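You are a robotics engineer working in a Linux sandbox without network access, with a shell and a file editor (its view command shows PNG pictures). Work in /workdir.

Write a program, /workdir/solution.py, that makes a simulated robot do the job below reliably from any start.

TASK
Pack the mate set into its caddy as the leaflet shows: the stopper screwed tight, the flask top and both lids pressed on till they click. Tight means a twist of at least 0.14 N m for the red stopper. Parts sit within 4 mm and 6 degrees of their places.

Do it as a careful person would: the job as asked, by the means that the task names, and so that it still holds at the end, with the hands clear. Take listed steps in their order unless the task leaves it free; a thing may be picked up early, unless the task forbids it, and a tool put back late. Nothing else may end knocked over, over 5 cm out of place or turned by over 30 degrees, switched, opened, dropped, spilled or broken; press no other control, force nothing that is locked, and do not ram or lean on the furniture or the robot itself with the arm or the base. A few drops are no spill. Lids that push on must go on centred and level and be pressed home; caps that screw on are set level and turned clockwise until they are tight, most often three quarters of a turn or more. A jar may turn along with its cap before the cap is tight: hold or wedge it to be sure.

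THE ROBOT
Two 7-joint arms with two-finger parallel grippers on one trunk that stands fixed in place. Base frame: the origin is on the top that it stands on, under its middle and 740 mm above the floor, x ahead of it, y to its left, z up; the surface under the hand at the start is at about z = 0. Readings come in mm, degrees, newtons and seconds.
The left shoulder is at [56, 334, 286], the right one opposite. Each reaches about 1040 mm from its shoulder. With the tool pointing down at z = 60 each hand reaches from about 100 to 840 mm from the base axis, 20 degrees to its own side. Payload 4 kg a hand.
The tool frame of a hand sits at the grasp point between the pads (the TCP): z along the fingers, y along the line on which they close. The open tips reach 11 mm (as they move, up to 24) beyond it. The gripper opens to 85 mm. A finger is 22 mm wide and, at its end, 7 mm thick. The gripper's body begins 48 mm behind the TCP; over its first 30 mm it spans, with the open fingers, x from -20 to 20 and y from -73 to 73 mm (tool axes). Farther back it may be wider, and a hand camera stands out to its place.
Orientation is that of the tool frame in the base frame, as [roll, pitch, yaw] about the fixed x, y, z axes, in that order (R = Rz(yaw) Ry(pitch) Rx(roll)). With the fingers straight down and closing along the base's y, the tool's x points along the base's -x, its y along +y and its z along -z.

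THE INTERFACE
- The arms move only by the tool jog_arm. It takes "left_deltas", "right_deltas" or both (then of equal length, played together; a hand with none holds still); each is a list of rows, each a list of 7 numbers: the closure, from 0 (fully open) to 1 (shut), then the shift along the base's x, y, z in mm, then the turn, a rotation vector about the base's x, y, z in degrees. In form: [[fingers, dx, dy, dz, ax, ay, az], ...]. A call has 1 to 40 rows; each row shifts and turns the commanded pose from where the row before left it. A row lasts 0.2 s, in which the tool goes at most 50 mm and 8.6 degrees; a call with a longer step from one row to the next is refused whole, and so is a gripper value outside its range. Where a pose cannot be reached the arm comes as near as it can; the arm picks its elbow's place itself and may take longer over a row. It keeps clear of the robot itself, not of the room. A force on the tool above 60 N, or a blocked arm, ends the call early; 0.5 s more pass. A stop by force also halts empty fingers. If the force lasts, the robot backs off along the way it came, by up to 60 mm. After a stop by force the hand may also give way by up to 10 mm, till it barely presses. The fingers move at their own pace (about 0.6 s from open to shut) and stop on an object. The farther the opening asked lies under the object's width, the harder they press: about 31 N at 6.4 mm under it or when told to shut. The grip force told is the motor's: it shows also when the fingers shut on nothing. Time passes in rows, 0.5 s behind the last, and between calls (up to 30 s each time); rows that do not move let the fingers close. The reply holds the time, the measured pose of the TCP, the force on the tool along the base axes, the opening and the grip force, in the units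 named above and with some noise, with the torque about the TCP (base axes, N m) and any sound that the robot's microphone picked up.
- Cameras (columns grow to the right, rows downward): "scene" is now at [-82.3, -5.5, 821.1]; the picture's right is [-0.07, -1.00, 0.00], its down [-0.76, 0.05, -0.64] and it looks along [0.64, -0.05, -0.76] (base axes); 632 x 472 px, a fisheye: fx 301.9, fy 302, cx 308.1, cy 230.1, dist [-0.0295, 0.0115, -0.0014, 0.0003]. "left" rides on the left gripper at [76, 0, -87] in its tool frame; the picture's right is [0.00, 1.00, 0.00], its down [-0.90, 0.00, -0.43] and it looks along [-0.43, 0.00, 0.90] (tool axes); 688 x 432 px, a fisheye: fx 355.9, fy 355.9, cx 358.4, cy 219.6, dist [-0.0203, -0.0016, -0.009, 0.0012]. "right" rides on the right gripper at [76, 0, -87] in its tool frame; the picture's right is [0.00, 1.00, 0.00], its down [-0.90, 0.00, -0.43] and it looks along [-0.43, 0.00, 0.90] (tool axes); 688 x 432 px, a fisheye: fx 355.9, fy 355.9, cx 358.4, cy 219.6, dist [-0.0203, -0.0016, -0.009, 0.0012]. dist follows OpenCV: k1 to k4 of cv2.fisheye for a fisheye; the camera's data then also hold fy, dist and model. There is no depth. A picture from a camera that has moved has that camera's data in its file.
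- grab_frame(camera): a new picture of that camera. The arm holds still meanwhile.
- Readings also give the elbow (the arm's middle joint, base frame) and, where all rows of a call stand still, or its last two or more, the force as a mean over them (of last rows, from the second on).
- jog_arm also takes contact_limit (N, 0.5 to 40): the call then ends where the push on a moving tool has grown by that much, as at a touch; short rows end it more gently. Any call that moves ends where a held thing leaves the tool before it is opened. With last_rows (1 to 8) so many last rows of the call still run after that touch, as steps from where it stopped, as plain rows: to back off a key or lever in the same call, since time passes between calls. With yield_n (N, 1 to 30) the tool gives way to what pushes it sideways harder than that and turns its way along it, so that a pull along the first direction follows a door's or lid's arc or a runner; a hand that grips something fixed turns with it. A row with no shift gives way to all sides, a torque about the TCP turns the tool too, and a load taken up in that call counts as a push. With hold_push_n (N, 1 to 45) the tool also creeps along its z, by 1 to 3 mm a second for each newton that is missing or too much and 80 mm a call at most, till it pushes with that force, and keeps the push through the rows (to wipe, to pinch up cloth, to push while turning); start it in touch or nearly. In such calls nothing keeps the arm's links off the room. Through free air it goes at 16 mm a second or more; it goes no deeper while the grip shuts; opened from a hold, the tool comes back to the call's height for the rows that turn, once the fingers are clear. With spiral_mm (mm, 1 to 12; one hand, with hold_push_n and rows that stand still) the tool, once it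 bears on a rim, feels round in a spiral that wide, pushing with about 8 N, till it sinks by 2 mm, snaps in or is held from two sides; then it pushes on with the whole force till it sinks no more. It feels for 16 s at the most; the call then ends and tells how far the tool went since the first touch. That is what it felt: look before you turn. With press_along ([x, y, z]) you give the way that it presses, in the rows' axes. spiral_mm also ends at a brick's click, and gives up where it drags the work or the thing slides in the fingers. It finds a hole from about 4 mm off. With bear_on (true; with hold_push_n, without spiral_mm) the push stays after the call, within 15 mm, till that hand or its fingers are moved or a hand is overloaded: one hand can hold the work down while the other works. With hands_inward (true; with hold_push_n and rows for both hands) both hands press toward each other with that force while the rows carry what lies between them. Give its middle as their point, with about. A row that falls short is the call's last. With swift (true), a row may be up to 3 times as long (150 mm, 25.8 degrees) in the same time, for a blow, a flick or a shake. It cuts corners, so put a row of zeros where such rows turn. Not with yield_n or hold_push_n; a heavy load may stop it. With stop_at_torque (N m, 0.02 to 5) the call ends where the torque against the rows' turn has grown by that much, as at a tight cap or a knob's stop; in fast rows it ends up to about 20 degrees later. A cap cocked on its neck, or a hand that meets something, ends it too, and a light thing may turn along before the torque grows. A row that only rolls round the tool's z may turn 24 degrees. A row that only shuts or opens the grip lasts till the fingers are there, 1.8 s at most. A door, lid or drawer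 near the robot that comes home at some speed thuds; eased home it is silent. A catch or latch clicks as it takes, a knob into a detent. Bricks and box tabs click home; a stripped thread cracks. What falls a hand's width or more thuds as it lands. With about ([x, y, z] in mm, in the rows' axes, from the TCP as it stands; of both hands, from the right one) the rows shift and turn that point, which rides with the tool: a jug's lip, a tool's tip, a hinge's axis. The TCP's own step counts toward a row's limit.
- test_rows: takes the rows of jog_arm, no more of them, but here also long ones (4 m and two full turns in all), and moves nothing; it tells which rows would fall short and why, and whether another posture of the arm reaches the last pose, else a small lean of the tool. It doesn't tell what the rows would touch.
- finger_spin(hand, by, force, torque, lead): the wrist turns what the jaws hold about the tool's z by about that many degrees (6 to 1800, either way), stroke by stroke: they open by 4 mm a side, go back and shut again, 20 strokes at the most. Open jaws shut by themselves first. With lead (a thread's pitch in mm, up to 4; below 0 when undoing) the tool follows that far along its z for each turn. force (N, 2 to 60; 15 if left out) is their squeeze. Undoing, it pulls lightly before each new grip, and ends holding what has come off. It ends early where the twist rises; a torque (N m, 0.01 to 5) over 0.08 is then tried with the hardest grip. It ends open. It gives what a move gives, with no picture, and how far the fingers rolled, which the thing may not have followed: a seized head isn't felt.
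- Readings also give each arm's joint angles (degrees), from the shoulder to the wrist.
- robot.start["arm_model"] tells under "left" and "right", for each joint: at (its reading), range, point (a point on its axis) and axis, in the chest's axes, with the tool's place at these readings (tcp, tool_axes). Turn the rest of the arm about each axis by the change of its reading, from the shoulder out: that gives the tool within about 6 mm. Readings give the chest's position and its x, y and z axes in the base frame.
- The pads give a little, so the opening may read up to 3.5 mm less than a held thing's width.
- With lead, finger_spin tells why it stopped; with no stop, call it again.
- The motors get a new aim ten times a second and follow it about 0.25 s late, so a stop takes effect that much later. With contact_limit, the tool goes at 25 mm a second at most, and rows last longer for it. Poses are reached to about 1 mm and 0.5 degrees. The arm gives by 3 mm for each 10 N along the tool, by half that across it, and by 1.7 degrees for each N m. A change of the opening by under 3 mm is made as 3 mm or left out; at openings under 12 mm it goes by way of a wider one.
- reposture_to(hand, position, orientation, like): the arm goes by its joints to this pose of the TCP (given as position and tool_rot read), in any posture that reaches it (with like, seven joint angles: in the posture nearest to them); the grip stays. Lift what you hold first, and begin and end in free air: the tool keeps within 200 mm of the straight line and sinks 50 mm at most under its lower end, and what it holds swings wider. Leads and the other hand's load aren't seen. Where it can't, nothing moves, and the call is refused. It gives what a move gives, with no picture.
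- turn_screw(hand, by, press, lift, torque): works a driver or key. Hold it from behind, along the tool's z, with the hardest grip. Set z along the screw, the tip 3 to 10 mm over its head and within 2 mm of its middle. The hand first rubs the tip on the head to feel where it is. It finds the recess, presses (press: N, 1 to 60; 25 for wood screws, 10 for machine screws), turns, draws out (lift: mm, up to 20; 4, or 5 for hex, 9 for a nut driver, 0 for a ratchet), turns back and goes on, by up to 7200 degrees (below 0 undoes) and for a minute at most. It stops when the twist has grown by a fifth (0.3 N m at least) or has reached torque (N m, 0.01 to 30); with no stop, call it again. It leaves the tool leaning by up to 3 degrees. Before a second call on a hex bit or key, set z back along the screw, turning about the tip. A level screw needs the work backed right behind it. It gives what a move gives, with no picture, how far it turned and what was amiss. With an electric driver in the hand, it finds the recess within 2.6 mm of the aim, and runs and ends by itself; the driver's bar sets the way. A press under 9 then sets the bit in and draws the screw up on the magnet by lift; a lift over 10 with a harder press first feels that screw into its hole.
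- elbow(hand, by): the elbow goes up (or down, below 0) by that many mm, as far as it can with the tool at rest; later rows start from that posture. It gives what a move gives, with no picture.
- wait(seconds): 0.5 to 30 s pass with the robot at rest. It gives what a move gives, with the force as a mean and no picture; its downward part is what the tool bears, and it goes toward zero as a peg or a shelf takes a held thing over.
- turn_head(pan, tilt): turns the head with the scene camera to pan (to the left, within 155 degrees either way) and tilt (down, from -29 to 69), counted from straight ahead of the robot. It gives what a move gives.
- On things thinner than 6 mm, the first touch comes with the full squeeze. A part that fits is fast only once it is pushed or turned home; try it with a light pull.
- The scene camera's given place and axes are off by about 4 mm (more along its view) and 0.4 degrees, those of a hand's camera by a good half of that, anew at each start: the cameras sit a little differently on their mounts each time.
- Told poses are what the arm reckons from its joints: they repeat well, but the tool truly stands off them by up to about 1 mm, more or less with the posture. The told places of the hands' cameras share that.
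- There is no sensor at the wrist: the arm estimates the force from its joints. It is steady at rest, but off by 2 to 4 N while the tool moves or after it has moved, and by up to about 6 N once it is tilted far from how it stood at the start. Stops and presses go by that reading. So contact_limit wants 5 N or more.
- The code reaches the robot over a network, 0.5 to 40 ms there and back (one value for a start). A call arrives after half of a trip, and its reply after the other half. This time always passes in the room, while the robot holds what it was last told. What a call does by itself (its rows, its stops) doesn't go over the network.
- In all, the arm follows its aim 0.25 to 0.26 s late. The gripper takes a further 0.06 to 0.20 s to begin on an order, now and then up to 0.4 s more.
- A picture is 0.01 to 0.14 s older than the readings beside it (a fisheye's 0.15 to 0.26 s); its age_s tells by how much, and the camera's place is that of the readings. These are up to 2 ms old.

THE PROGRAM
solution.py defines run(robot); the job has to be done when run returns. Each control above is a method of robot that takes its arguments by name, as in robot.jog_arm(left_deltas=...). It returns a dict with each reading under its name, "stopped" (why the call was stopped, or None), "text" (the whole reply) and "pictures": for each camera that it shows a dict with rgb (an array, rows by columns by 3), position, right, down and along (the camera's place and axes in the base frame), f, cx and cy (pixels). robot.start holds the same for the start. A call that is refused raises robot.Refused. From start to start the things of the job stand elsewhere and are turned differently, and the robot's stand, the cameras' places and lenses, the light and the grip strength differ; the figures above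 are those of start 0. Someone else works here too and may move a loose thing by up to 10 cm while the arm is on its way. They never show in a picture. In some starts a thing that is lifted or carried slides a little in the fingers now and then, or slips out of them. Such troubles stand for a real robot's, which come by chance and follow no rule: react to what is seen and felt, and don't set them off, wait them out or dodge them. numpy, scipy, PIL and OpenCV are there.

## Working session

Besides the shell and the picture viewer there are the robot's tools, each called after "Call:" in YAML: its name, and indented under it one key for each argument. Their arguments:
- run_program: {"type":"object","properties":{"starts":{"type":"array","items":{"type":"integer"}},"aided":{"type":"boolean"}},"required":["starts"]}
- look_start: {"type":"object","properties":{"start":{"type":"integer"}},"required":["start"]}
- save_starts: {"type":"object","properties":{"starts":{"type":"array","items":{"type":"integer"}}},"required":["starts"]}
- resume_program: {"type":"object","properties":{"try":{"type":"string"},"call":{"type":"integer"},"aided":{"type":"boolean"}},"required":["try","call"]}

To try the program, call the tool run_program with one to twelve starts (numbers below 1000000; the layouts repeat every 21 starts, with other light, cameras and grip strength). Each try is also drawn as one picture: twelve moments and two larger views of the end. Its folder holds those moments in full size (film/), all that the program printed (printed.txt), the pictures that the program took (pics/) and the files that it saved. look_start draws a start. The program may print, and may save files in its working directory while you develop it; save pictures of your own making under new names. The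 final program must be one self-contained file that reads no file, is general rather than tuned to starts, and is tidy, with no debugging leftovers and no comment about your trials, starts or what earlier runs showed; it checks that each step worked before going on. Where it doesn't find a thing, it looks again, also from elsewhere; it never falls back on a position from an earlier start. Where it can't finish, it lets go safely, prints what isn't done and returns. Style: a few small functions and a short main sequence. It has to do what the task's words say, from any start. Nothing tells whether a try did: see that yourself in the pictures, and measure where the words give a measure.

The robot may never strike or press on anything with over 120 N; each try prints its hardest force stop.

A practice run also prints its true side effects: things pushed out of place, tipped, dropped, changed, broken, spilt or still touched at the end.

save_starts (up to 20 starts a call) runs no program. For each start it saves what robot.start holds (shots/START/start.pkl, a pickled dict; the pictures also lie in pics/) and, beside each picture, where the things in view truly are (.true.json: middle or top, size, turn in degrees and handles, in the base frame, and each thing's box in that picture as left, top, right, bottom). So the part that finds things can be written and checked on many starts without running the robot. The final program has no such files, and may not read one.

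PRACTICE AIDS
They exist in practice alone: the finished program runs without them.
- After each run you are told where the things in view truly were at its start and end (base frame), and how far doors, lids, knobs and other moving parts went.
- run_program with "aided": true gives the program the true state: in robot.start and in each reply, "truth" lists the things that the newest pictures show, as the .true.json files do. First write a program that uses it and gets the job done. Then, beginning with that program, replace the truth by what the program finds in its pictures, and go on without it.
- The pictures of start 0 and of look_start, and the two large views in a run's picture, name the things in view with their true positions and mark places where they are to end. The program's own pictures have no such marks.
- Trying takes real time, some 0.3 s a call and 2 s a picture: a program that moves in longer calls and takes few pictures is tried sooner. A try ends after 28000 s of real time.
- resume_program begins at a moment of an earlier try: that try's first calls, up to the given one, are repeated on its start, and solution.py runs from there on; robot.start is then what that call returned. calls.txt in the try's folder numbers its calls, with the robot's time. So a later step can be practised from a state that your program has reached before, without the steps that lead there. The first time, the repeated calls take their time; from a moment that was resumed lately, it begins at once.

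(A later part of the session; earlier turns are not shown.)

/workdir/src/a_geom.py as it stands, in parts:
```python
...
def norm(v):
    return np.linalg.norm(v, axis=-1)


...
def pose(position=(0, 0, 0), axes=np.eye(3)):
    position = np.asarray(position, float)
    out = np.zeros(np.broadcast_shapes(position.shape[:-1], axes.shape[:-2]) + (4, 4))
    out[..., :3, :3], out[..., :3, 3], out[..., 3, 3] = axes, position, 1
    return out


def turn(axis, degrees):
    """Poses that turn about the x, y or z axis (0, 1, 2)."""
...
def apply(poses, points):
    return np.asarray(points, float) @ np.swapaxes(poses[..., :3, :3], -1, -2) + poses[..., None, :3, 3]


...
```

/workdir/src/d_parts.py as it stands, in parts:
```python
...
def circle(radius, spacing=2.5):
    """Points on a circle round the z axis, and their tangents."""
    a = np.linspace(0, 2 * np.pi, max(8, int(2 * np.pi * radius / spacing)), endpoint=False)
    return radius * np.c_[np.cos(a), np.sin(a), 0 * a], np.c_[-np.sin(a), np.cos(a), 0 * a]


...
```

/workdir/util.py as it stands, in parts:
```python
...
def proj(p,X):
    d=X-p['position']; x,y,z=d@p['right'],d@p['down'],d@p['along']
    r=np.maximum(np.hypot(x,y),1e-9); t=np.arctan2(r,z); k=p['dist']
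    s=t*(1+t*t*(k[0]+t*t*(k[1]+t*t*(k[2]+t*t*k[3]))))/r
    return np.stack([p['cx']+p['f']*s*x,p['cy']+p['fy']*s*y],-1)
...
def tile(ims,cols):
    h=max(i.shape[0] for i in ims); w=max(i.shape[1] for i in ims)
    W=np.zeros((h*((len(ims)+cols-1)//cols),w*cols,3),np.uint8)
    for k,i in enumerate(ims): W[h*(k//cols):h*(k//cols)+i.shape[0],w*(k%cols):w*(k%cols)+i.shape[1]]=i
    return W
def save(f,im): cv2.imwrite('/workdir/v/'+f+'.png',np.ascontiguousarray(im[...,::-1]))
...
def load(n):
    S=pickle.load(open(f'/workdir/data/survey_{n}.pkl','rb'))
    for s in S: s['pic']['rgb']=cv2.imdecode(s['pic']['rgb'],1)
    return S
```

```bash
cd /workdir && cat util.py dev1.py dev2.py fake.py exp.sh
```

```text
import pickle
exec(open('/workdir/src/a_geom.py').read()+open('/workdir/src/b_arm.py').read())
np.set_printoptions(precision=1,suppress=True,linewidth=200)
def proj(p,X):
    d=X-p['position']; x,y,z=d@p['right'],d@p['down'],d@p['along']
    r=np.maximum(np.hypot(x,y),1e-9); t=np.arctan2(r,z); k=p['dist']
    s=t*(1+t*t*(k[0]+t*t*(k[1]+t*t*(k[2]+t*t*k[3]))))/r
    return np.stack([p['cx']+p['f']*s*x,p['cy']+p['fy']*s*y],-1)
def rect(p,o,u,v,ur,vr,sc=4,gr=10,gain=1):
    U,V=np.meshgrid(np.arange(ur[0],ur[1],1/sc),np.arange(vr[1],vr[0],-1/sc))
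    uv=proj(p,o+U[...,None]*u+V[...,None]*v).astype(np.float32)
    im=cv2.remap(p['rgb'],uv[...,0],uv[...,1],cv2.INTER_CUBIC)
    im=(255*(im/255.)**(1/gain)).astype(np.uint8)
    if gr:
        for a in range(int(np.ceil(ur[0]/gr))*gr,ur[1],gr):
            x=int(round((a-ur[0])*sc)); im[::4,x]=(255,255,0); cv2.putText(im,str(a),(x,10),0,.33,(255,0,255))
        for b in range(int(np.floor(vr[1]/gr))*gr,vr[0],-gr):
            y=int(round((vr[1]-b)*sc)); im[y,::4]=(255,255,0); cv2.putText(im,str(b),(0,y),0,.33,(255,0,255))
    return im
def tile(ims,cols):
    h=max(i.shape[0] for i in ims); w=max(i.shape[1] for i in ims)
    W=np.zeros((h*((len(ims)+cols-1)//cols),w*cols,3),np.uint8)
    for k,i in enumerate(ims): W[h*(k//cols):h*(k//cols)+i.shape[0],w*(k%cols):w*(k%cols)+i.shape[1]]=i
    return W
def save(f,im): cv2.imwrite('/workdir/v/'+f+'.png',np.ascontiguousarray(im[...,::-1]))
def toolpose(r,side): return pose(r[side+'_position'],Rotation.from_euler('xyz',r[side+'_tool_rot'],degrees=True).as_matrix())
exec(open('/workdir/src/d_parts.py').read()+open('/workdir/src/e_vision.py').read())
NAMES={'flask':'blue flask','stopper':'red stopper','flask top':'flask top','green tin':'green yerba tin','white tin':'white sugar tin','green lid':'green tin lid','white lid':'white tin lid','gourd':'small gourd','straw':'metal straw','brush':'straw brush','caddy':'mate caddy'}
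def mkview(s,mount=np.eye(4)):
    p=s['pic']; side=s['cam']; R=Rotation.from_matrix(np.c_[p['right'],p['down'],p['along']]).as_matrix()
    tool=pose(s['reply'][side+'_position'],R@CAMERA[:3,:3].T)
    b=hand_balls(s['reply'][side+'_width']); b=b[b[:,0]<30]; M=CAMERA@mount
    return View(p,tool@M,np.c_[apply(np.linalg.inv(M),b[:,:3]),b[:,3]])
def draw(view,thing,place,solids=(),sc=3,pad=12,size=None):
    eye=(np.linalg.inv(place)@view.place)[:3,3]; P=apply(place,thing.outline(eye)[0]); seen=view.sees(P,solids); uv=view.project(P)
    lo=np.clip(uv.min(0)-pad,0,[660,400]).astype(int); hi=np.maximum(np.minimum(uv.max(0)+pad,view.rgb.shape[1::-1]),lo+20).astype(int)
    if size: sc=size/max(hi-lo)
    im=cv2.resize(view.rgb[lo[1]:hi[1],lo[0]:hi[0]],None,fx=sc,fy=sc,interpolation=cv2.INTER_CUBIC)
    for (u,v),ok in zip((uv-lo+.5)*sc-.5,seen): cv2.circle(im,(int(round(u)),int(round(v))),1,(255,0,255) if ok else (0,0,255),-1)
    return im
def load(n):
    S=pickle.load(open(f'/workdir/data/survey_{n}.pkl','rb'))
    for s in S: s['pic']['rgb']=cv2.imdecode(s['pic']['rgb'],1)
    return S

import pickle
np.set_printoptions(precision=2,suppress=True,linewidth=200)
NAMES={'flask':'blue flask','stopper':'red stopper','flask top':'flask top','green tin':'green yerba tin','white tin':'white sugar tin','green lid':'green tin lid','white lid':'white tin lid','gourd':'small gourd','straw':'metal straw','brush':'straw brush','caddy':'mate caddy'}
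class Cell:
    def __init__(s,robot):
        s.robot=robot; s.reply=robot.start; s.arms=[Arm(s,'left'),Arm(s,'right')]
        s.T={t['name']:t for t in pickle.loads(TRUTH)}; s.T.update({t['name']:t for t in robot.start.get('truth',[])}); s.shots=[]
        s.parts={p.name:p for p in make_parts()}; s.caddy=Caddy()
        for p in s.parts.values(): p.place=pose(np.array(s.T[NAMES[p.name]]['centre'])-UP*p.height/2)
        t=s.T['mate caddy']; s.caddy.place=pose([*t['centre'][:2],0])@turn(2,t['yaw'])
        s.fixed=[Solid(pose([164,48,133])@turn(2,91),(210,96,133))]
        for a in s.arms: a.mount=CAMERA@MOUNT[a.side]
    def solids(s,*wo): 
        wo=list(wo)+[a.load for a in s.arms]
        return s.fixed+[x for t in [s.caddy,*s.parts.values()] if t not in wo for x in t.solids()]
    def tall_solids(s): return s.fixed
    def view(s,arm,tag=''):
        arm.do('wait',seconds=.5)
        r=s.robot.grab_frame(camera=arm.side); p=r['pictures'][arm.side]
        s.T.update({t['name']:t for t in r.get('truth',[])})
        s.shots.append(dict(tag=tag,cam=arm.side,pic=p,truth=dict(s.T),reply={k:v for k,v in s.reply.items() if k not in('pictures','truth')}))
        R=Rotation.from_matrix(np.c_[p['right'],p['down'],p['along']]).as_matrix()
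        tool=pose(arm.read('position'),R@CAMERA[:3,:3].T)
        b=hand_balls(arm.read('width')); b=b[b[:,0]<30]
        v=View(p,tool@arm.mount,np.c_[apply(np.linalg.inv(arm.mount),b[:,:3]),b[:,3]]); v.tool=tool
        return v
    def goto(s,arm,tools,extra=0):
        q,c=arm.postures(tools[:,None]); c=c+extra
        ok=np.isfinite(c); c[ok]+=np.where(arm.room(q[ok,0])<8,np.inf,0)
        for i in np.argsort(c)[:4]:
            if np.isfinite(c[i]) and arm.travel(q[i,0],tools[i]): return True
        print('NO GOTO'); return False
    def park(s,arm):
        sg=np.sign(arm.shoulder[1])
        return s.goto(arm,pose([330,sg*520,440])@turn(2,np.arange(0,360,30))@DOWN)
    def measure(s,arm,p):
        V=[]
        for lean in (0,30):
            az,dd=grid(np.arange(0,360,30.),[0,30,60])
            tools=pose(p.middle)@turn(2,az)@turn(1,-lean)@DOWN@pose(np.c_[0*dd,0*dd,-60-p.height/2-dd])
            if s.goto(arm,tools,dd/30): V.append(s.view(arm,p.name))
        p.place,_,sc=fit(p,p.place,V,(5,5,5,10,10,10),s.solids(p))
        print('measured',p.name,p.middle,p.place[:3,2],sc,s.T[NAMES[p.name]]['centre'])
    def say(s,arm,tag=''):
        r=s.reply; sd=arm.side
        print(tag,'t',r['clock'],'p',r[sd+'_position'],'F',r[sd+'_wrist_force'],'Tq',r[sd+'_torque'],'w',r[sd+'_width'],'g',r[sd+'_grasp_force'],'stop',r['stopped'],
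          {k:v for k,v in r.items() if not k.startswith(('left_','right_','chest','head')) and k not in('text','pictures','truth','clock','stopped')})
    def pick(s,arm,p,h,depth,lift=50,yaw=None):
        w=2*p.radius_at(h); az=np.arange(0,360,15.)
        G=pose(UP*h)@turn(2,az)@DOWN@pose(-UP*(tip_reach(w)-depth)); tools=p.place@G
        paths=np.stack([tools@pose(-UP*70),tools,shifted(tools,UP*lift)],1)
        q,c=arm.postures(paths); room=arm.hand_room(paths,hand_balls(min(85,w+18)),s.solids(p)).min(1)
        c=c+np.maximum(0,12-room)/3+(0 if yaw is None else angle(tools[:,:3,0],np.array(yaw,float))/30); i=c.argmin(); print('pick',p.name,az[i],c[i],room[i])
        arm.fingers(min(85,w+18)); arm.travel(q[i,0],paths[i,0]); arm.slide(paths[i,1],12); s.say(arm,'at grasp'); print('err',arm.at[:3,3]-paths[i,1][:3,3])
        arm.fingers(0); s.say(arm,'closed')
        arm.load=p; arm.grip=np.linalg.inv(arm.at)@p.place; print(arm.grip[:3,3],arm.grip[:3,2])
        arm.slide(shifted(arm.at,UP*lift),12); s.say(arm,'lifted'); s.inhand(arm)
    def inhand(s,arm,v=None):
        v=v or s.view(arm,'held '+arm.load.name); p=arm.load
        P,_,sc=fit(p,v.tool@arm.grip,[v],(3,1,3,1,5,1),frame=v.tool); arm.grip=np.linalg.inv(v.tool)@P
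        print('inhand',arm.grip[:3,3],arm.grip[:3,2],sc); s.shots[-1]['grip']=arm.grip; s.shots[-1]['part']=p.name
    def hover(s,arm,host,seat,gap):
        # seat: pose of part's foot in host frame at the rim
        az=np.arange(0,360,15.); p=arm.load
        tools=host.place@seat@turn(2,az)@np.linalg.inv(arm.grip)
        paths=np.stack([shifted(tools,UP*gap),shifted(tools,-UP*(30 if host is s.caddy else 12))],1)
        q,c=arm.postures(paths); room=arm.hand_room(paths,hand_balls(arm.read('width')+14),s.solids(host)).min(1)
        c=c+np.maximum(0,15-room)/3; i=c.argmin(); print('hover',az[i],c[i],room[i])
        arm.travel(q[i,0],paths[i,0])
        for g in (gap,8):
            if g!=gap: arm.slide(shifted(goal,UP*g),12)
            v=s.view(arm,'hover '+p.name); s.inhand(arm,v)
            host.place,_,sc=fit(host,host.place,[v],(2,2,.5,.1,.1,1),s.solids(host)+p.solids(v.tool@arm.grip)); print('host',host.place[:3,3],sc)
            goal=host.place@seat@turn(2,az[i])@np.linalg.inv(arm.grip)
        arm.slide(shifted(goal,UP*3),12); print('err',arm.at[:3,3]-goal[:3,3],arm.joints)
        return goal
    def release(s,arm,up=60):
        p=arm.load; p.place=arm.at@arm.grip; print('foot',p.place[:3,3]); arm.load=None
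        arm.fingers(arm.read('width')+16); s.say(arm,'open'); arm.slide(shifted(arm.at,UP*up))
def lower(arm,d,lim=8,step=4):
    n=int(np.ceil(d/step)); arm.jog([[0,0,-d/n,0,0,0]]*n,contact_limit=lim); arm.cell.say(arm,'lower')
MOUNT={'left':nudge(np.array([.06,-1.74,1.56,-.18,-.07,.25])),'right':nudge(np.array([1.06,1.58,-1.15,.17,.28,.05]))}
TRUTH=b'\x80\x04\x95\xda\x08\x00\x00\x00\x00\x00\x00]\x94(}\x94(\x8c\x04name\x94\x8c\nmate caddy\x94\x8c\x06centre\x94]\x94(G@{@\x00\x00\x00\x00\x00G\xc0.\x00\x00\x00\x00\x00\x00G@7\x00\x00\x00\x00\x00\x00e\x8c\x04size\x94]\x94(G@r\x80\x00\x00\x00\x00\x00G@[\x80\x00\x00\x00\x00\x00G@G\x00\x00\x00\x00\x00\x00e\x8c\x03yaw\x94G@>\x00\x00\x00\x00\x00\x00\x8c\x04tilt\x94K\x00\x8c\nfoot_top_z\x94]\x94(G\x00\x00\x00\x00\x00\x00\x00\x00G@G\x00\x00\x00\x00\x00\x00eu}\x94(h\x02\x8c\nblue flask\x94h\x04]\x94(G@vP\x00\x00\x00\x00\x00G\xc0w`\x00\x00\x00\x00\x00G@V\xc0\x00\x00\x00\x00\x00eh\x06]\x94(G@M\x00\x00\x00\x00\x00\x00G@M\x00\x00\x00\x00\x00\x00G@d\xa0\x00\x00\x00\x00\x00eh\x08G\xc0``\x00\x00\x00\x00\x00h\tK\x00h\n]\x94(G@ \x00\x00\x00\x00\x00\x00G@e\xa0\x00\x00\x00\x00\x00eu}\x94(h\x02\x8c\x0fgreen yerba tin\x94h\x04]\x94(G@y\x10\x00\x00\x00\x00\x00G@m\xe0\x00\x00\x00\x00\x00G@M\x00\x00\x00\x00\x00\x00eh\x06]\x94(G@J\x00\x00\x00\x00\x00\x00G@J\x00\x00\x00\x00\x00\x00G@Y\x00\x00\x00\x00\x00\x00eh\x08G@ \x00\x00\x00\x00\x00\x00h\tK\x00h\n]\x94(G@ \x00\x00\x00\x00\x00\x00G@[\x00\x00\x00\x00\x00\x00eu}\x94(h\x02\x8c\x0fwhite sugar tin\x94h\x04]\x94(G@y \x00\x00\x00\x00\x00G@v@\x00\x00\x00\x00\x00G@I\x80\x00\x00\x00\x00\x00eh\x06]\x94(G@F\x00\x00\x00\x00\x00\x00G@F\x00\x00\x00\x00\x00\x00G@U@\x00\x00\x00\x00\x00eh\x08G\xc0b \x00\x00\x00\x00\x00h\tK\x00h\n]\x94(G@ \x00\x00\x00\x00\x00\x00G@W@\x00\x00\x00\x00\x00eu}\x94(h\x02\x8c\x0bsmall gourd\x94h\x04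]\x94(G@u0\x00\x00\x00\x00\x00G\xc0k\xe0\x00\x00\x00\x00\x00G@G\x80\x00\x00\x00\x00\x00eh\x06]\x94(G@P\xc0\x00\x00\x00\x00\x00G@P\xc0\x00\x00\x00\x00\x00G@S\x80\x00\x00\x00\x00\x00eh\x08G@S\xc0\x00\x00\x00\x00\x00h\tK\x00h\n]\x94(G@ \x00\x00\x00\x00\x00\x00G@U\x80\x00\x00\x00\x00\x00eu}\x94(h\x02\x8c\x0bmetal straw\x94h\x04]\x94(G@uP\x00\x00\x00\x00\x00G@s \x00\x00\x00\x00\x00G@W\x00\x00\x00\x00\x00\x00eh\x06]\x94(G@(\x00\x00\x00\x00\x00\x00G@(\x00\x00\x00\x00\x00\x00G@e\x00\x00\x00\x00\x00\x00eh\x08G@T\x00\x00\x00\x00\x00\x00h\tK\x00h\n]\x94(G@ \x00\x00\x00\x00\x00\x00G@f\x00\x00\x00\x00\x00\x00eu}\x94(h\x02\x8c\x0bstraw brush\x94h\x04]\x94(G@v\x10\x00\x00\x00\x00\x00G@v\xa0\x00\x00\x00\x00\x00G@T\xc0\x00\x00\x00\x00\x00eh\x06]\x94(G@(\x00\x00\x00\x00\x00\x00G@(\x00\x00\x00\x00\x00\x00G@b\xc0\x00\x00\x00\x00\x00eh\x08G@T\x00\x00\x00\x00\x00\x00h\tK\x03h\n]\x94(G@ \x00\x00\x00\x00\x00\x00G@c\xc0\x00\x00\x00\x00\x00eu}\x94(h\x02\x8c\x0bred stopper\x94h\x04]\x94(G@\x80\xf8\x00\x00\x00\x00\x00G\xc0q\x80\x00\x00\x00\x00\x00G@7\x00\x00\x00\x00\x00\x00eh\x06]\x94(G@B\x00\x00\x00\x00\x00\x00G@B\x00\x00\x00\x00\x00\x00G@=\x00\x00\x00\x00\x00\x00eh\x08G@2\x00\x00\x00\x00\x00\x00h\tK\x00h\n]\x94(G@ \x00\x00\x00\x00\x00\x00G@B\x80\x00\x00\x00\x00\x00eu}\x94(h\x02\x8c\tflask top\x94h\x04]\x94(G@}\x90\x00\x00\x00\x00\x00G\xc0w\xa0\x00\x00\x00\x00\x00G@A\x80\x00\x00\x00\x00\x00eh\x06]\x94(G@M\x00\x00\x00\x00\x00\x00G@M\x00\x00\x00\x00\x00\x00G@J\x80\x00\x00\x00\x00\x00eh\x08G@V\x80\x00\x00\x00\x00\x00h\tK\x00h\n]\x94(G@ \x00\x00\x00\x00\x00\x00G@N\x80\x00\x00\x00\x00\x00eu}\x94(h\x02\x8c\rgreen tin lid\x94h\x04]\x94(G@\x81\x90\x00\x00\x00\x00\x00G@y \x00\x00\x00\x00\x00G@3\x00\x00\x00\x00\x00\x00eh\x06]\x94(G@K\x00\x00\x00\x00\x00\x00G@K\x00\x00\x00\x00\x00\x00G@<\x00\x00\x00\x00\x00\x00eh\x08G@G\x00\x00\x00\x00\x00\x00h\tK\x0bh\n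]\x94(G\x00\x00\x00\x00\x00\x00\x00\x00G@C\x00\x00\x00\x00\x00\x00eu}\x94(h\x02\x8c\rwhite tin lid\x94h\x04]\x94(G@\x7f \x00\x00\x00\x00\x00G@h\xc0\x00\x00\x00\x00\x00G@4\x00\x00\x00\x00\x00\x00eh\x06]\x94(G@G\x00\x00\x00\x00\x00\x00G@G\x00\x00\x00\x00\x00\x00G@<\x00\x00\x00\x00\x00\x00eh\x08G\xc0K\x00\x00\x00\x00\x00\x00h\tK\x11h\n]\x94(G\xc0\x08\x00\x00\x00\x00\x00\x00G@E\x80\x00\x00\x00\x00\x00eu}\x94(h\x02\x8c\ttin board\x94h\x04]\x94(G@z\xe0\x00\x00\x00\x00\x00G@t\x10\x00\x00\x00\x00\x00G@3\x00\x00\x00\x00\x00\x00eh\x06]\x94(G@i\x00\x00\x00\x00\x00\x00G@n\x00\x00\x00\x00\x00\x00G@C\x00\x00\x00\x00\x00\x00eh\x08G@T\x00\x00\x00\x00\x00\x00h\tK\x00h\n]\x94(G\x00\x00\x00\x00\x00\x00\x00\x00G@C\x00\x00\x00\x00\x00\x00eu}\x94(h\x02\x8c\x0bflask board\x94h\x04]\x94(G@z\xb0\x00\x00\x00\x00\x00G\xc0q\xf0\x00\x00\x00\x00\x00G@\x10\x00\x00\x00\x00\x00\x00eh\x06]\x94(G@i\x00\x00\x00\x00\x00\x00G@n\x00\x00\x00\x00\x00\x00G@ \x00\x00\x00\x00\x00\x00eh\x08G@U\x00\x00\x00\x00\x00\x00h\tK\x00h\n]\x94(G\x00\x00\x00\x00\x00\x00\x00\x00G@ \x00\x00\x00\x00\x00\x00eu}\x94(\x8c\x04name\x94\x8c\x10mate set leaflet\x94\x8c\x06centre\x94]\x94(G@d\x80\x00\x00\x00\x00\x00G@H\x00\x00\x00\x00\x00\x00G@`\xa0\x00\x00\x00\x00\x00e\x8c\x04size\x94]\x94(G@z@\x00\x00\x00\x00\x00G@h \x00\x00\x00\x00\x00G@p\x90\x00\x00\x00\x00\x00e\x8c\x03yaw\x94G@V\xc0\x00\x00\x00\x00\x00\x8c\x04tilt\x94K\x00\x8c\nfoot_top_z\x94]\x94(G\x00\x00\x00\x00\x00\x00\x00\x00G@p\x90\x00\x00\x00\x00\x00eu}\x94(\x8c\x04name\x94\x8c\x10sky-blue t-shirt\x94\x8c\x06centre\x94]\x94(G@q\xc0\x00\x00\x00\x00\x00G\xc0\x81\xe8\x00\x00\x00\x00\x00G@@\x00\x00\x00\x00\x00\x00e\x8c\x07corners\x94]\x94(]\x94(G@t\xf0\x00\x00\x00\x00\x00G\xc0}\x80\x00\x00\x00\x00\x00G@\x10\x00\x00\x00\x00\x00\x00e]\x94(G@d\xe0\x00\x00\x00\x00\x00G\xc0\x83`\x00\x00\x00\x00\x00G@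 \x00\x00\x00\x00\x00\x00e]\x94(G@n\x00\x00\x00\x00\x00\x00G\xc0\x85\x00\x00\x00\x00\x00\x00G@\x00\x00\x00\x00\x00\x00\x00e]\x94(G@x\x00\x00\x00\x00\x00\x00G\xc0\x7f`\x00\x00\x00\x00\x00G@\x10\x00\x00\x00\x00\x00\x00ee\x8c\x05top_z\x94G@[\xc0\x00\x00\x00\x00\x00\x8c\x0bown_corners\x94]\x94(]\x94(G@q\x80\x00\x00\x00\x00\x00G\xc0~\xe0\x00\x00\x00\x00\x00G?\xf0\x00\x00\x00\x00\x00\x00e]\x94(G@r\x00\x00\x00\x00\x00\x00G\xc0\x81\xb0\x00\x00\x00\x00\x00G?\xf0\x00\x00\x00\x00\x00\x00e]\x94(G@g@\x00\x00\x00\x00\x00G\xc0\x83p\x00\x00\x00\x00\x00G?\xf0\x00\x00\x00\x00\x00\x00e]\x94(G@v\x90\x00\x00\x00\x00\x00G\xc0\x800\x00\x00\x00\x00\x00G?\xf0\x00\x00\x00\x00\x00\x00ee\x8c\tlies_open\x94G?\xc9\x99\x99\x99\x99\x99\x9a\x8c\x04neck\x94]\x94(G@p`\x00\x00\x00\x00\x00G\xc0\x84\x88\x00\x00\x00\x00\x00G@\x14\x00\x00\x00\x00\x00\x00eue.'

import pickle, time
np.set_printoptions(precision=1,suppress=True,linewidth=200)
class Cell:
    def __init__(s,robot):
        s.robot=robot; s.reply=robot.start; s.arms=[Arm(s,'left'),Arm(s,'right')]
        s.T={t['name']:t for t in robot.start.get('truth',[])}; s.shots=[]
    def solids(s): return [Solid(pose((400,0,135)),(900,1100,135))]
    def tall_solids(s): return []
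    def shoot(s,cam,tag):
        r=s.robot.grab_frame(camera=cam); p=dict(r['pictures'][cam]); p['rgb']=cv2.imencode('.png',p['rgb'])[1]
        s.T.update({t['name']:t for t in r['truth']})
        s.shots.append(dict(tag=tag,cam=cam,pic=p,truth=dict(s.T),reply={k:v for k,v in s.reply.items() if k not in('pictures','truth')}))
    def goto(s,arm,tools,extra=0):
        q,c=arm.postures(tools[:,None]); c=c+extra
        ok=np.isfinite(c); c[ok]+=np.where(arm.room(q[ok,0])<8,np.inf,0)
        for i in np.argsort(c)[:4]:
            if np.isfinite(c[i]) and arm.travel(q[i,0],tools[i]): print(arm.side,s.reply['clock'],arm.joints,c[i],i); return True
        print('NO GOTO'); return False
def survey(c,arm,spots):
    sg=np.sign(arm.shoulder[1])
    for x,y,h in spots:
        dh,=grid([0,-20,20,-40,40])
        cams=pose((x,sg*y,430))@turn(2,sg*h+dh-90)@turn(0,180)
        if c.goto(arm,cams@np.linalg.inv(CAMERA),np.abs(dh)/20):
            arm.do('wait',seconds=.5); c.shoot(arm.side,'survey')
def run(robot):
    t0=time.time()
    c=Cell(robot); L,R=c.arms
    for a in c.arms:
        if a.at[2,3]<320: a.slide(shifted(a.at,UP*(325-a.at[2,3])),30)
    survey(c,L,[(340,540,30)])
    survey(c,R,[(130,170,180),(430,170,0),(730,170,0),(660,520,20),(340,540,30)])
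    c.reply=robot.turn_head(pan=0,tilt=58); c.reply=robot.wait(seconds=.5); c.shoot('scene','scene')
    survey(c,L,[(660,520,20),(730,170,0),(430,170,0),(130,170,180)])
    pickle.dump(c.shots,open('survey.pkl','wb')); print('real',time.time()-t0)
# kinematic stand-in for the robot: checks planning offline
import pickle, numpy as np
class Refused(Exception): pass
class Fake:
    Refused=Refused
    def __init__(s,n,g):
        s.start=pickle.load(open(f'/workdir/shots/{n}/start.pkl','rb')); s.r={k:v for k,v in s.start.items() if k not in('pictures','arm_model')}; s.g=g; s.calls=0
    def reposture_to(s,hand,position,orientation,like):
        s.calls+=1; s.r=dict(s.r); s.r[hand+'_position']=position; s.r[hand+'_tool_rot']=orientation; s.r[hand+'_joint angles']=like; return s.r
    def wait(s,**k): return s.r
    def turn_head(s,**k): return s.r
    def grab_frame(s,camera): return dict(pictures=s.start['pictures'],truth=[])
#!/bin/bash
# usage: exp.sh devfile < run-body
cd /workdir; cat src/[a-e]_*.py $1 > solution.py; cat >> solution.py
```

```bash
cd /workdir && cat truthtab.py mont.py && python3 truthtab.py 0 1 2 3 && ls data shots/0 shots/0/pics
```

```text
import json,pickle,sys
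for i in map(int,sys.argv[1:]):
    s=pickle.load(open(f'shots/{i}/start.pkl','rb'))
    T={}
    for c in ['left','right','scene']:
        for t in json.load(open(f'shots/{i}/pics/000_{c}.true.json'))['things']: T[t['name']]=t
    print('---',i,s.get('head pan, tilt'))
    o=[]
    for n,t in sorted(T.items()):
        if 'size' in t: o.append(f"{n}:{','.join(str(int(x)) for x in t['centre'])}" + (f" y{int(t['yaw'])}" if t['size'][0]>100 else '') + (f" T{t['tilt']}" if t['tilt']>4 else ''))
        else: o.append(str(t))
    print(' | '.join(o))
import sys
from PIL import Image, ImageDraw
out,cols,sc=sys.argv[1],int(sys.argv[2]),float(sys.argv[3]); fs=sys.argv[4:]
ims=[Image.open(f).convert('RGB') for f in fs]
w=int(max(i.width for i in ims)*sc);h=int(max(i.height for i in ims)*sc)
W=Image.new('RGB',(w*cols,h*((len(ims)+cols-1)//cols)))
for k,(i,f) in enumerate(zip(ims,fs)):
    i=i.resize((int(i.width*sc),int(i.height*sc)),Image.LANCZOS); ImageDraw.Draw(i).text((3,3),f[-28:],fill=(255,255,0))
    W.paste(i,(w*(k%cols),h*(k//cols)))
W.save(out)
--- 0 [-4.0, 49.9]
blue flask:185,-81,91 | flask board:316,-90,4 y42 | flask top:414,-82,35 | green tin lid:863,337,22 | green yerba tin:733,330,58 | mate caddy:537,64,23 y-70 | mate set leaflet:342,342,133 y54 | metal straw:654,378,92 | red stopper:394,-231,18 T93 | small gourd:350,-20,47 | straw brush:696,417,83 | white sugar tin:824,487,22 T90 | white tin lid:663,174,14
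--- 1 [-29.6, 62.5]
blue flask:298,-574,29 T90 | flask board:527,-508,4 y94 | flask top:559,-539,35 | green tin lid:654,202,19 T12 | green yerba tin:506,31,58 | mate caddy:538,-187,23 y-49 | mate set leaflet:263,-223,133 y88 | metal straw:445,91,92 | red stopper:667,-559,18 T20 | {'name': 'sky-blue t-shirt', 'centre': [384.0, -773.0, 32.0], 'corners': [[435.0, -672.0, 4.0], [267.0, -820.0, 8.0], [340.0, -872.0, 2.0], [484.0, -702.0, 4.0]], 'top_z': 111.0, 'own_corners': [[380.0, -694.0, 1.0], [388.0, -766.0, 1.0], [286.0, -822.0, 1.0], [461.0, -718.0, 1.0]], 'lies_open': 0.2, 'neck': [362.0, -857.0, 5.0], 'box': [421, 123, 443, 165]} | small gourd:482,-429,47 | straw brush:451,148,83 | tin board:531,116,19 y87 | white sugar tin:503,148,51 | white tin lid:599,29,22
--- 2 [7.5, 61.8]
blue flask:812,180,91 | flask top:952,285,31 T10 | green tin lid:241,271,22 | green yerba tin:287,183,58 | mate caddy:520,239,23 y-40 | mate set leaflet:413,-86,133 y171 | metal straw:259,105,92 | red stopper:741,252,23 | small gourd:652,74,31 T98 | straw brush:202,113,83 | tin board:237,192,19 y175 | white sugar tin:76,186,22 T90 | white tin lid:323,267,22
--- 3 [2.0, 42.6]
blue flask:617,-435,91 | flask board:530,-490,4 y90 | flask top:663,-576,31 T10 | green tin lid:632,222,19 T12 | green yerba tin:425,-68,50 | mate caddy:594,-208,23 y-103 | mate set leaflet:248,-215,133 y89 | metal straw:445,80,92 | red stopper:568,-538,23 | {'name': 'sky-blue t-shirt', 'centre': [384.0, -773.0, 32.0], 'corners': [[435.0, -672.0, 4.0], [267.0, -820.0, 8.0], [340.0, -872.0, 2.0], [484.0, -702.0, 4.0]], 'top_z': 111.0, 'own_corners': [[380.0, -694.0, 1.0], [388.0, -766.0, 1.0], [286.0, -822.0, 1.0], [461.0, -718.0, 1.0]], 'lies_open': 0.2, 'neck': [362.0, -857.0, 5.0], 'box': [531, 312, 547, 340]} | small gourd:393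,-416,44 T16 | straw brush:448,137,83 | tin board:530,110,19 y90 | white sugar tin:516,283,22 T90 | white tin lid:509,41,22
data:
col.pkl
e15.pkl
e16.pkl
e16b.pkl
e8.pkl
geo4.pkl
survey_0.pkl
survey_1.pkl
survey_10.pkl
survey_11.pkl
survey_12.pkl
survey_13.pkl
survey_14.pkl
survey_15.pkl
survey_2.pkl
survey_3.pkl
survey_4.pkl
survey_5.pkl
survey_6.pkl
survey_7.pkl
survey_8.pkl
survey_9.pkl

shots/0:
pics
start.pkl

shots/0/pics:
000_left.json
000_left.png
000_left.true.json
000_right.json
000_right.png
000_right.true.json
000_scene.json
000_scene.png
000_scene.true.json
```

```bash
cd /workdir && cat > t_show.py <<'E'
import sys
from util import *
n=int(sys.argv[1]); S=load(n)
save('s',cv2.resize(tile([s['pic']['rgb'] for s in S],3),None,fx=.8,fy=.8,interpolation=cv2.INTER_AREA))
E
python3 t_show.py 2
```

```text
(no output)
```

View /workdir/v/s.png

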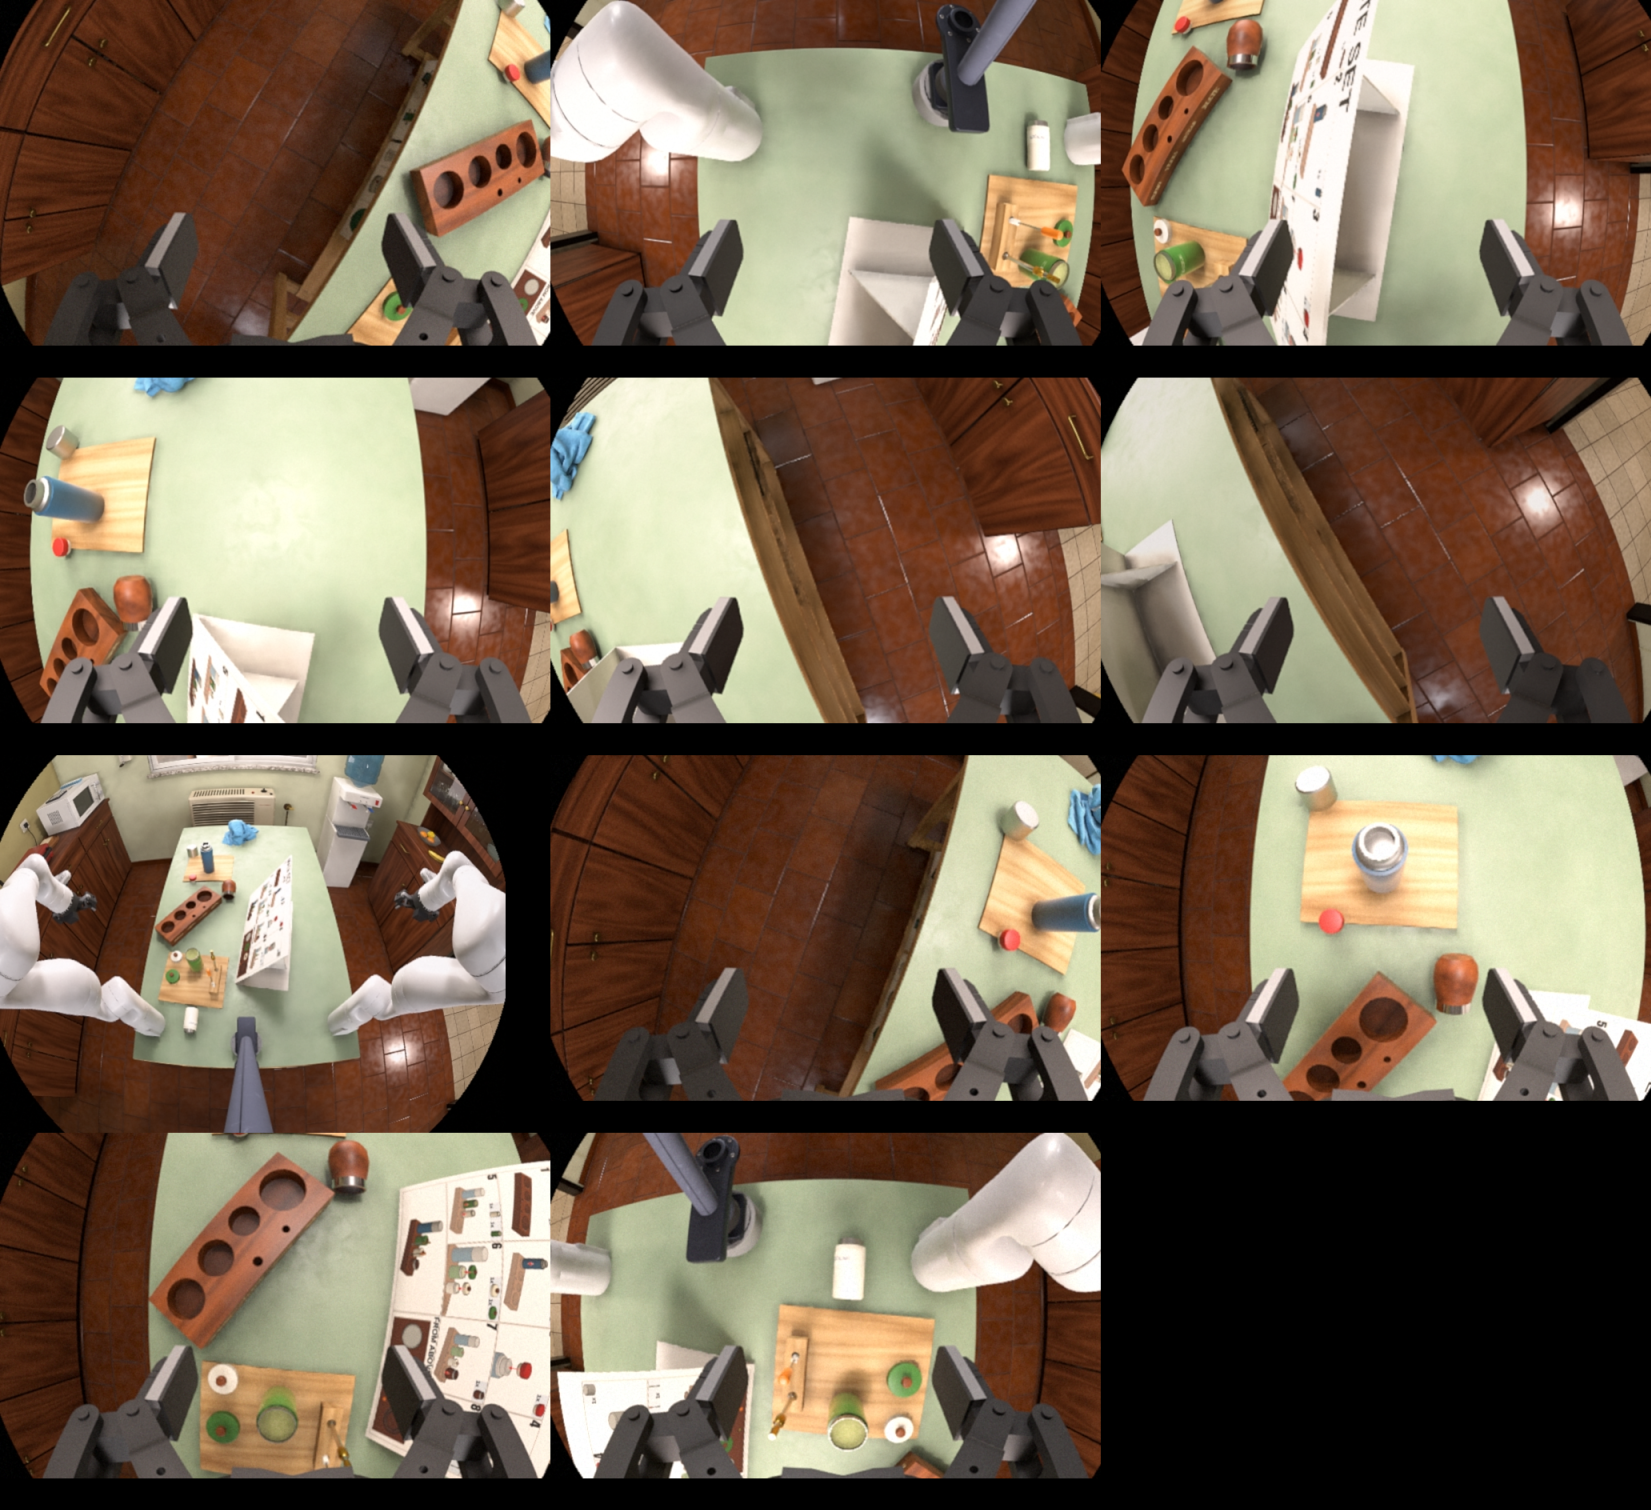

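```bash
cd /workdir && cat > t_tab.py <<'E'
from util import *
for n in range(16):
    S=pickle.load(open(f'data/survey_{n}.pkl','rb')); T=S[-1]['truth']
    o=[]
    for k,t in sorted(T.items()):
        k=k.replace('green ','g').replace('white ','w').replace('mate ','').replace(' ','')
        o.append(f"{k}:{','.join(str(int(x)) for x in t['centre'])}"+((f" y{int(t['yaw'])}" if t['size'][0]>100 else '')+(f" T{t['tilt']}" if t['tilt']>4 else '') if 'size' in t else ''))
    print(n,' '.join(o))
E
python3 t_tab.py; python3 truthtab.py 16 17 18 19 | cut -c1-700
```

```text
0 blueflask:185,-81,91 flaskboard:316,-90,4 y42 flasktop:414,-82,35 gtinlid:863,337,22 gyerbatin:733,330,58 caddy:537,64,23 y-70 setleaflet:342,342,133 y54 metalstraw:654,378,92 redstopper:394,-231,18 T93 sky-bluet-shirt:8,-182,32 smallgourd:350,-20,47 strawbrush:696,417,83 tinboard:735,339,19 y45 wsugartin:824,487,22 T90 wtinlid:663,174,14
1 blueflask:298,-574,29 T90 flaskboard:527,-508,4 y94 flasktop:559,-539,35 gtinlid:654,202,19 T12 gyerbatin:506,31,58 caddy:538,-187,23 y-49 setleaflet:263,-223,133 y88 metalstraw:445,91,92 redstopper:667,-559,18 T20 sky-bluet-shirt:384,-773,32 smallgourd:482,-429,47 strawbrush:451,148,83 tinboard:531,116,19 y87 wsugartin:503,148,51 wtinlid:599,29,22
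2 blueflask:812,180,91 flaskboard:836,183,4 y178 flasktop:952,285,31 T10 gtinlid:241,271,22 gyerbatin:287,183,58 caddy:520,239,23 y-40 setleaflet:413,-86,133 y171 metalstraw:259,105,92 redstopper:741,252,23 smallgourd:652,74,31 T98 strawbrush:202,113,83 tinboard:237,192,19 y175 wsugartin:76,186,22 T90 wtinlid:323,267,22
3 blueflask:617,-435,91 flaskboard:530,-490,4 y90 flasktop:663,-576,31 T10 gtinlid:632,222,19 T12 gyerbatin:425,-68,50 caddy:594,-208,23 y-103 setleaflet:248,-215,133 y89 metalstraw:445,80,92 redstopper:568,-538,23 sky-bluet-shirt:384,-773,32 smallgourd:393,-416,44 T16 strawbrush:448,137,83 tinboard:530,110,19 y90 wsugartin:516,283,22 T90 wtinlid:509,41,22
4 blueflask:357,-374,91 flaskboard:427,-287,4 y84 flasktop:473,-378,35 gtinlid:562,402,19 T11 gyerbatin:401,239,58 caddy:436,-15,23 y30 setleaflet:164,48,133 y91 metalstraw:341,306,92 redstopper:543,-280,23 sky-bluet-shirt:284,-573,32 smallgourd:339,-223,47 strawbrush:353,362,83 tinboard:430,321,19 y80 wsugartin:402,356,51 wtinlid:498,198,20 T17
5 blueflask:758,-276,91 flaskboard:670,-270,4 y153 flasktop:714,-145,33 T14 gtinlid:385,179,18 T10 gyerbatin:261,170,58 caddy:433,-37,23 y-148 setleaflet:268,-256,133 y136 metalstraw:190,87,92 redstopper:696,-236,23 sky-bluet-shirt:748,-558,32 smallgourd:555,-303,47 strawbrush:149,127,83 tinboard:225,170,19 y138 wsugartin:-25,141,22 T90 wtinlid:228,26,20 T17
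6 blueflask:685,-704,29 T90 flaskboard:530,-490,4 y90 flasktop:664,-434,32 T12 gtinlid:646,226,20 T13 gyerbatin:456,-48,50 caddy:615,-215,23 y-110 setleaflet:257,-215,133 y93 metalstraw:464,90,92 redstopper:490,-451,23 sky-bluet-shirt:384,-773,32 smallgourd:390,-494,43 T14 strawbrush:469,147,83 tinboard:550,117,19 y88 wsugartin:523,194,51 wtinlid:599,96,22
7 blueflask:655,-376,91 flaskboard:650,-255,4 y135 flasktop:755,-277,35 gtinlid:105,196,22 gyerbatin:415,104,50 caddy:509,-72,23 y-115 setleaflet:226,-210,133 y140 metalstraw:176,94,92 redstopper:591,-253,23 sky-bluet-shirt:748,-558,32 smallgourd:530,-333,43 T14 strawbrush:143,141,83 tinboard:225,170,19 y128 wsugartin:215,185,51 wtinlid:320,205,22
8 blueflask:455,-23,91 flaskboard:547,9,4 y87 flasktop:541,-90,35 gtinlid:661,723,14 gyerbatin:455,531,58 caddy:552,258,23 y178 setleaflet:246,383,133 y87 metalstraw:429,582,92 redstopper:555,86,23 sky-bluet-shirt:384,-273,32 smallgourd:456,73,47 strawbrush:431,639,83 tinboard:514,612,19 y90 wsugartin:491,775,22 T90 wtinlid:602,530,22
9 blueflask:932,230,91 flaskboard:842,168,4 y-180 flasktop:752,300,31 T10 gtinlid:136,102,21 T18 gyerbatin:334,140,58 caddy:543,200,23 y-152 setleaflet:484,-104,133 y-168 metalstraw:270,95,92 redstopper:846,265,23 smallgourd:772,203,47 strawbrush:213,98,83 tinboard:240,180,19 y-180 wsugartin:188,279,51 wtinlid:309,220,22
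10 blueflask:922,-41,29 T90 flaskboard:840,180,4 y-180 flasktop:775,319,31 T11 gtinlid:139,252,22 gyerbatin:417,259,50 caddy:606,193,23 y-91 setleaflet:458,-104,133 y169 metalstraw:265,116,92 redstopper:869,152,23 smallgourd:749,98,47 strawbrush:207,118,83 tinboard:234,201,19 y-179 wsugartin:145,93,51 wtinlid:405,82,14
11 blueflask:204,-40,91 flaskboard:311,-85,4 y45 flasktop:472,-117,31 T10 gtinlid:793,394,22 gyerbatin:677,315,58 caddy:548,147,23 y-72 setleaflet:336,327,133 y44 metalstraw:654,378,92 redstopper:425,-22,17 T72 sky-bluet-shirt:8,-182,32 smallgourd:317,23,47 strawbrush:696,417,83 tinboard:735,339,19 y45 wsugartin:799,521,22 T90 wtinlid:786,246,22
12 blueflask:624,-242,91 flaskboard:671,-185,4 y138 flasktop:727,-87,35 gtinlid:369,260,20 T14 gyerbatin:275,197,58 caddy:503,98,23 y-71 setleaflet:262,-194,133 y131 metalstraw:187,159,92 redstopper:631,-21,18 T93 sky-bluet-shirt:748,-487,32 smallgourd:531,-212,47 strawbrush:149,201,83 tinboard:226,240,19 y135 wsugartin:296,339,51 wtinlid:211,82,19 T12
13 blueflask:253,-96,91 flaskboard:311,-85,4 y45 flasktop:411,-148,35 gtinlid:855,355,22 gyerbatin:597,341,58 caddy:563,74,23 y-46 setleaflet:413,416,133 y51 metalstraw:654,379,92 redstopper:351,-59,23 sky-bluet-shirt:8,-182,32 smallgourd:293,62,47 strawbrush:696,417,83 tinboard:735,340,19 y45 wsugartin:757,322,51 wtinlid:747,205,22
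14 blueflask:399,-94,91 flaskboard:495,8,4 y95 flasktop:497,-65,35 gtinlid:626,718,20 T15 gyerbatin:436,432,50 caddy:534,291,23 y180 setleaflet:253,354,133 y90 metalstraw:445,580,92 redstopper:601,-50,23 sky-bluet-shirt:384,-273,32 smallgourd:447,90,47 strawbrush:448,637,83 tinboard:530,610,19 y90 wsugartin:428,698,51 wtinlid:583,515,22
15 blueflask:212,-320,29 T90 flaskboard:426,-297,4 y88 flasktop:557,-386,31 T10 gtinlid:557,415,18 T9 gyerbatin:434,296,58 caddy:444,-36,23 y-157 setleaflet:163,-12,133 y90 metalstraw:331,297,92 redstopper:281,-214,17 T72 sky-bluet-shirt:284,-573,32 smallgourd:396,-346,47 strawbrush:332,354,83 tinboard:415,330,19 y92 wsugartin:602,274,22 T90 wtinlid:515,274,22
--- 16 [21.2, 39.4]
blue flask:194,-95,91 | flask board:318,-107,4 y63 | flask top:238,18,33 T14 | green tin lid:817,313,22 | green yerba tin:643,241,50 | mate caddy:496,80,23 y-41 | mate set leaflet:402,402,133 y47 | metal straw:675,384,92 | red stopper:418,-127,23 | small gourd:359,-50,47 | straw brush:720,419,83 | white sugar tin:722,504,43 | white tin lid:737,205,22
--- 17 [11.3, 60.2]
blue flask:920,143,91 | flask top:948,52,31 T9 | green tin lid:137,140,22 | green yerba tin:315,160,58 | mate caddy:495,185,23 y-106 | mate set leaflet:540,-99,133 y-180 | metal straw:258,108,92 | red stopper:778,284,23 | small gourd:758,198,47 | straw brush:201,117,83 | tin board:237,196,19 y174 | white sugar tin:341,47,43 | white tin lid:296,270,22
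--- 18 [13.6, 46.3]
blue flask:316,32,91 | flask board:317,-72,4 y39 | flask top:333,-102,35 | green tin lid:883,352,20 T13 | green yerba tin:614,335,58 | mate caddy:572,124,23 y49 | mate set leaflet:405,385,133 y52 | metal straw:654,378,92 | red stopper:410,-203,18 T93 | small gourd:428,-61,47 | straw brush:696,417,83 | tin board:735,339,19 y45 | white sugar tin:792,392,51 | white tin lid:779,257,22
--- 19 [26.1, 39.3]
blue flask:868,-53,29 T90 | flask top:766,286,35 | green tin lid:166,287,20 T15 | green yerba tin:379,279,50 | mate caddy:533,193,23 y72 | mate set leaflet:477,-106,133 y176 | metal straw:266,80,92 | red stopper:917,340,18 T93 | small gourd:718,75,43 T13 | straw brush:209,79,83 | tin board:231,163,19 y-176 | white sugar tin:158,144,51 | white tin lid:254,232,22
```

```bash
cd /workdir && cat > t_leaf.py <<'E'
import sys
from util import *
ims=[]
for n in (2,0,4,5):
    S=load(n); t=S[-1]['truth']['mate set leaflet']; L=pose([*t['centre'][:2],0])@turn(2,t['yaw'])
    print(t)
    best=[]
    for s in S:
        if s['cam']=='scene': continue
        e=apply(np.linalg.inv(L),[s['pic']['position']])[0]
        c=apply(L,[(0,0,100)])[0]; uv=proj(s['pic'],c)
        best.append((norm(uv-(344,150)),e,s))
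    best.sort(key=lambda b:b[0])
    for _,e,s in best[:2]:
        im=s['pic']['rgb'].copy(); print(n,e)
        C=np.array([(x,y,z) for x in(-210,210) for y in (-96.5,96.5) for z in (0,265)],float)
        for i in range(8):
            for j in range(i):
                if bin(i^j).count('1')==1:
                    for u,v in proj(s['pic'],apply(L,np.linspace(C[i],C[j],40))): cv2.circle(im,(int(u),int(v)),1,(255,0,255) if C[i][1]<0 and C[j][1]<0 else (0,0,255),-1)
        ims.append(im)
save('s',tile(ims,2))
E
python3 t_leaf.py
```

```text
{'name': 'mate set leaflet', 'centre': [413.0, -86.0, 133.0], 'size': [420.0, 193.0, 265.0], 'yaw': 171.0, 'tilt': 0, 'foot_top_z': [0.0, 265.0]}
2 [-29.9  81.4 429.2]
2 [  22.7 -256.   430. ]
{'name': 'mate set leaflet', 'centre': [342.0, 342.0, 133.0], 'size': [420.0, 193.0, 265.0], 'yaw': 54.0, 'tilt': 0, 'foot_top_z': [0.0, 265.0]}
0 [ -87.3 -172.3  429.6]
0 [158.7 117.9 429.9]
{'name': 'mate set leaflet', 'centre': [164.0, 48.0, 133.0], 'size': [420.0, 193.0, 265.0], 'yaw': 91.0, 'tilt': 0, 'foot_top_z': [0.0, 265.0]}
4 [123.1  31.1 429.9]
4 [-216.8   36.2  429.4]
{'name': 'mate set leaflet', 'centre': [268.0, -256.0, 133.0], 'size': [420.0, 193.0, 265.0], 'yaw': 136.0, 'tilt': 0, 'foot_top_z': [0.0, 265.0]}
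5 [158.   34.6 429. ]
5 [ -57.3 -172.6  428.9]
```

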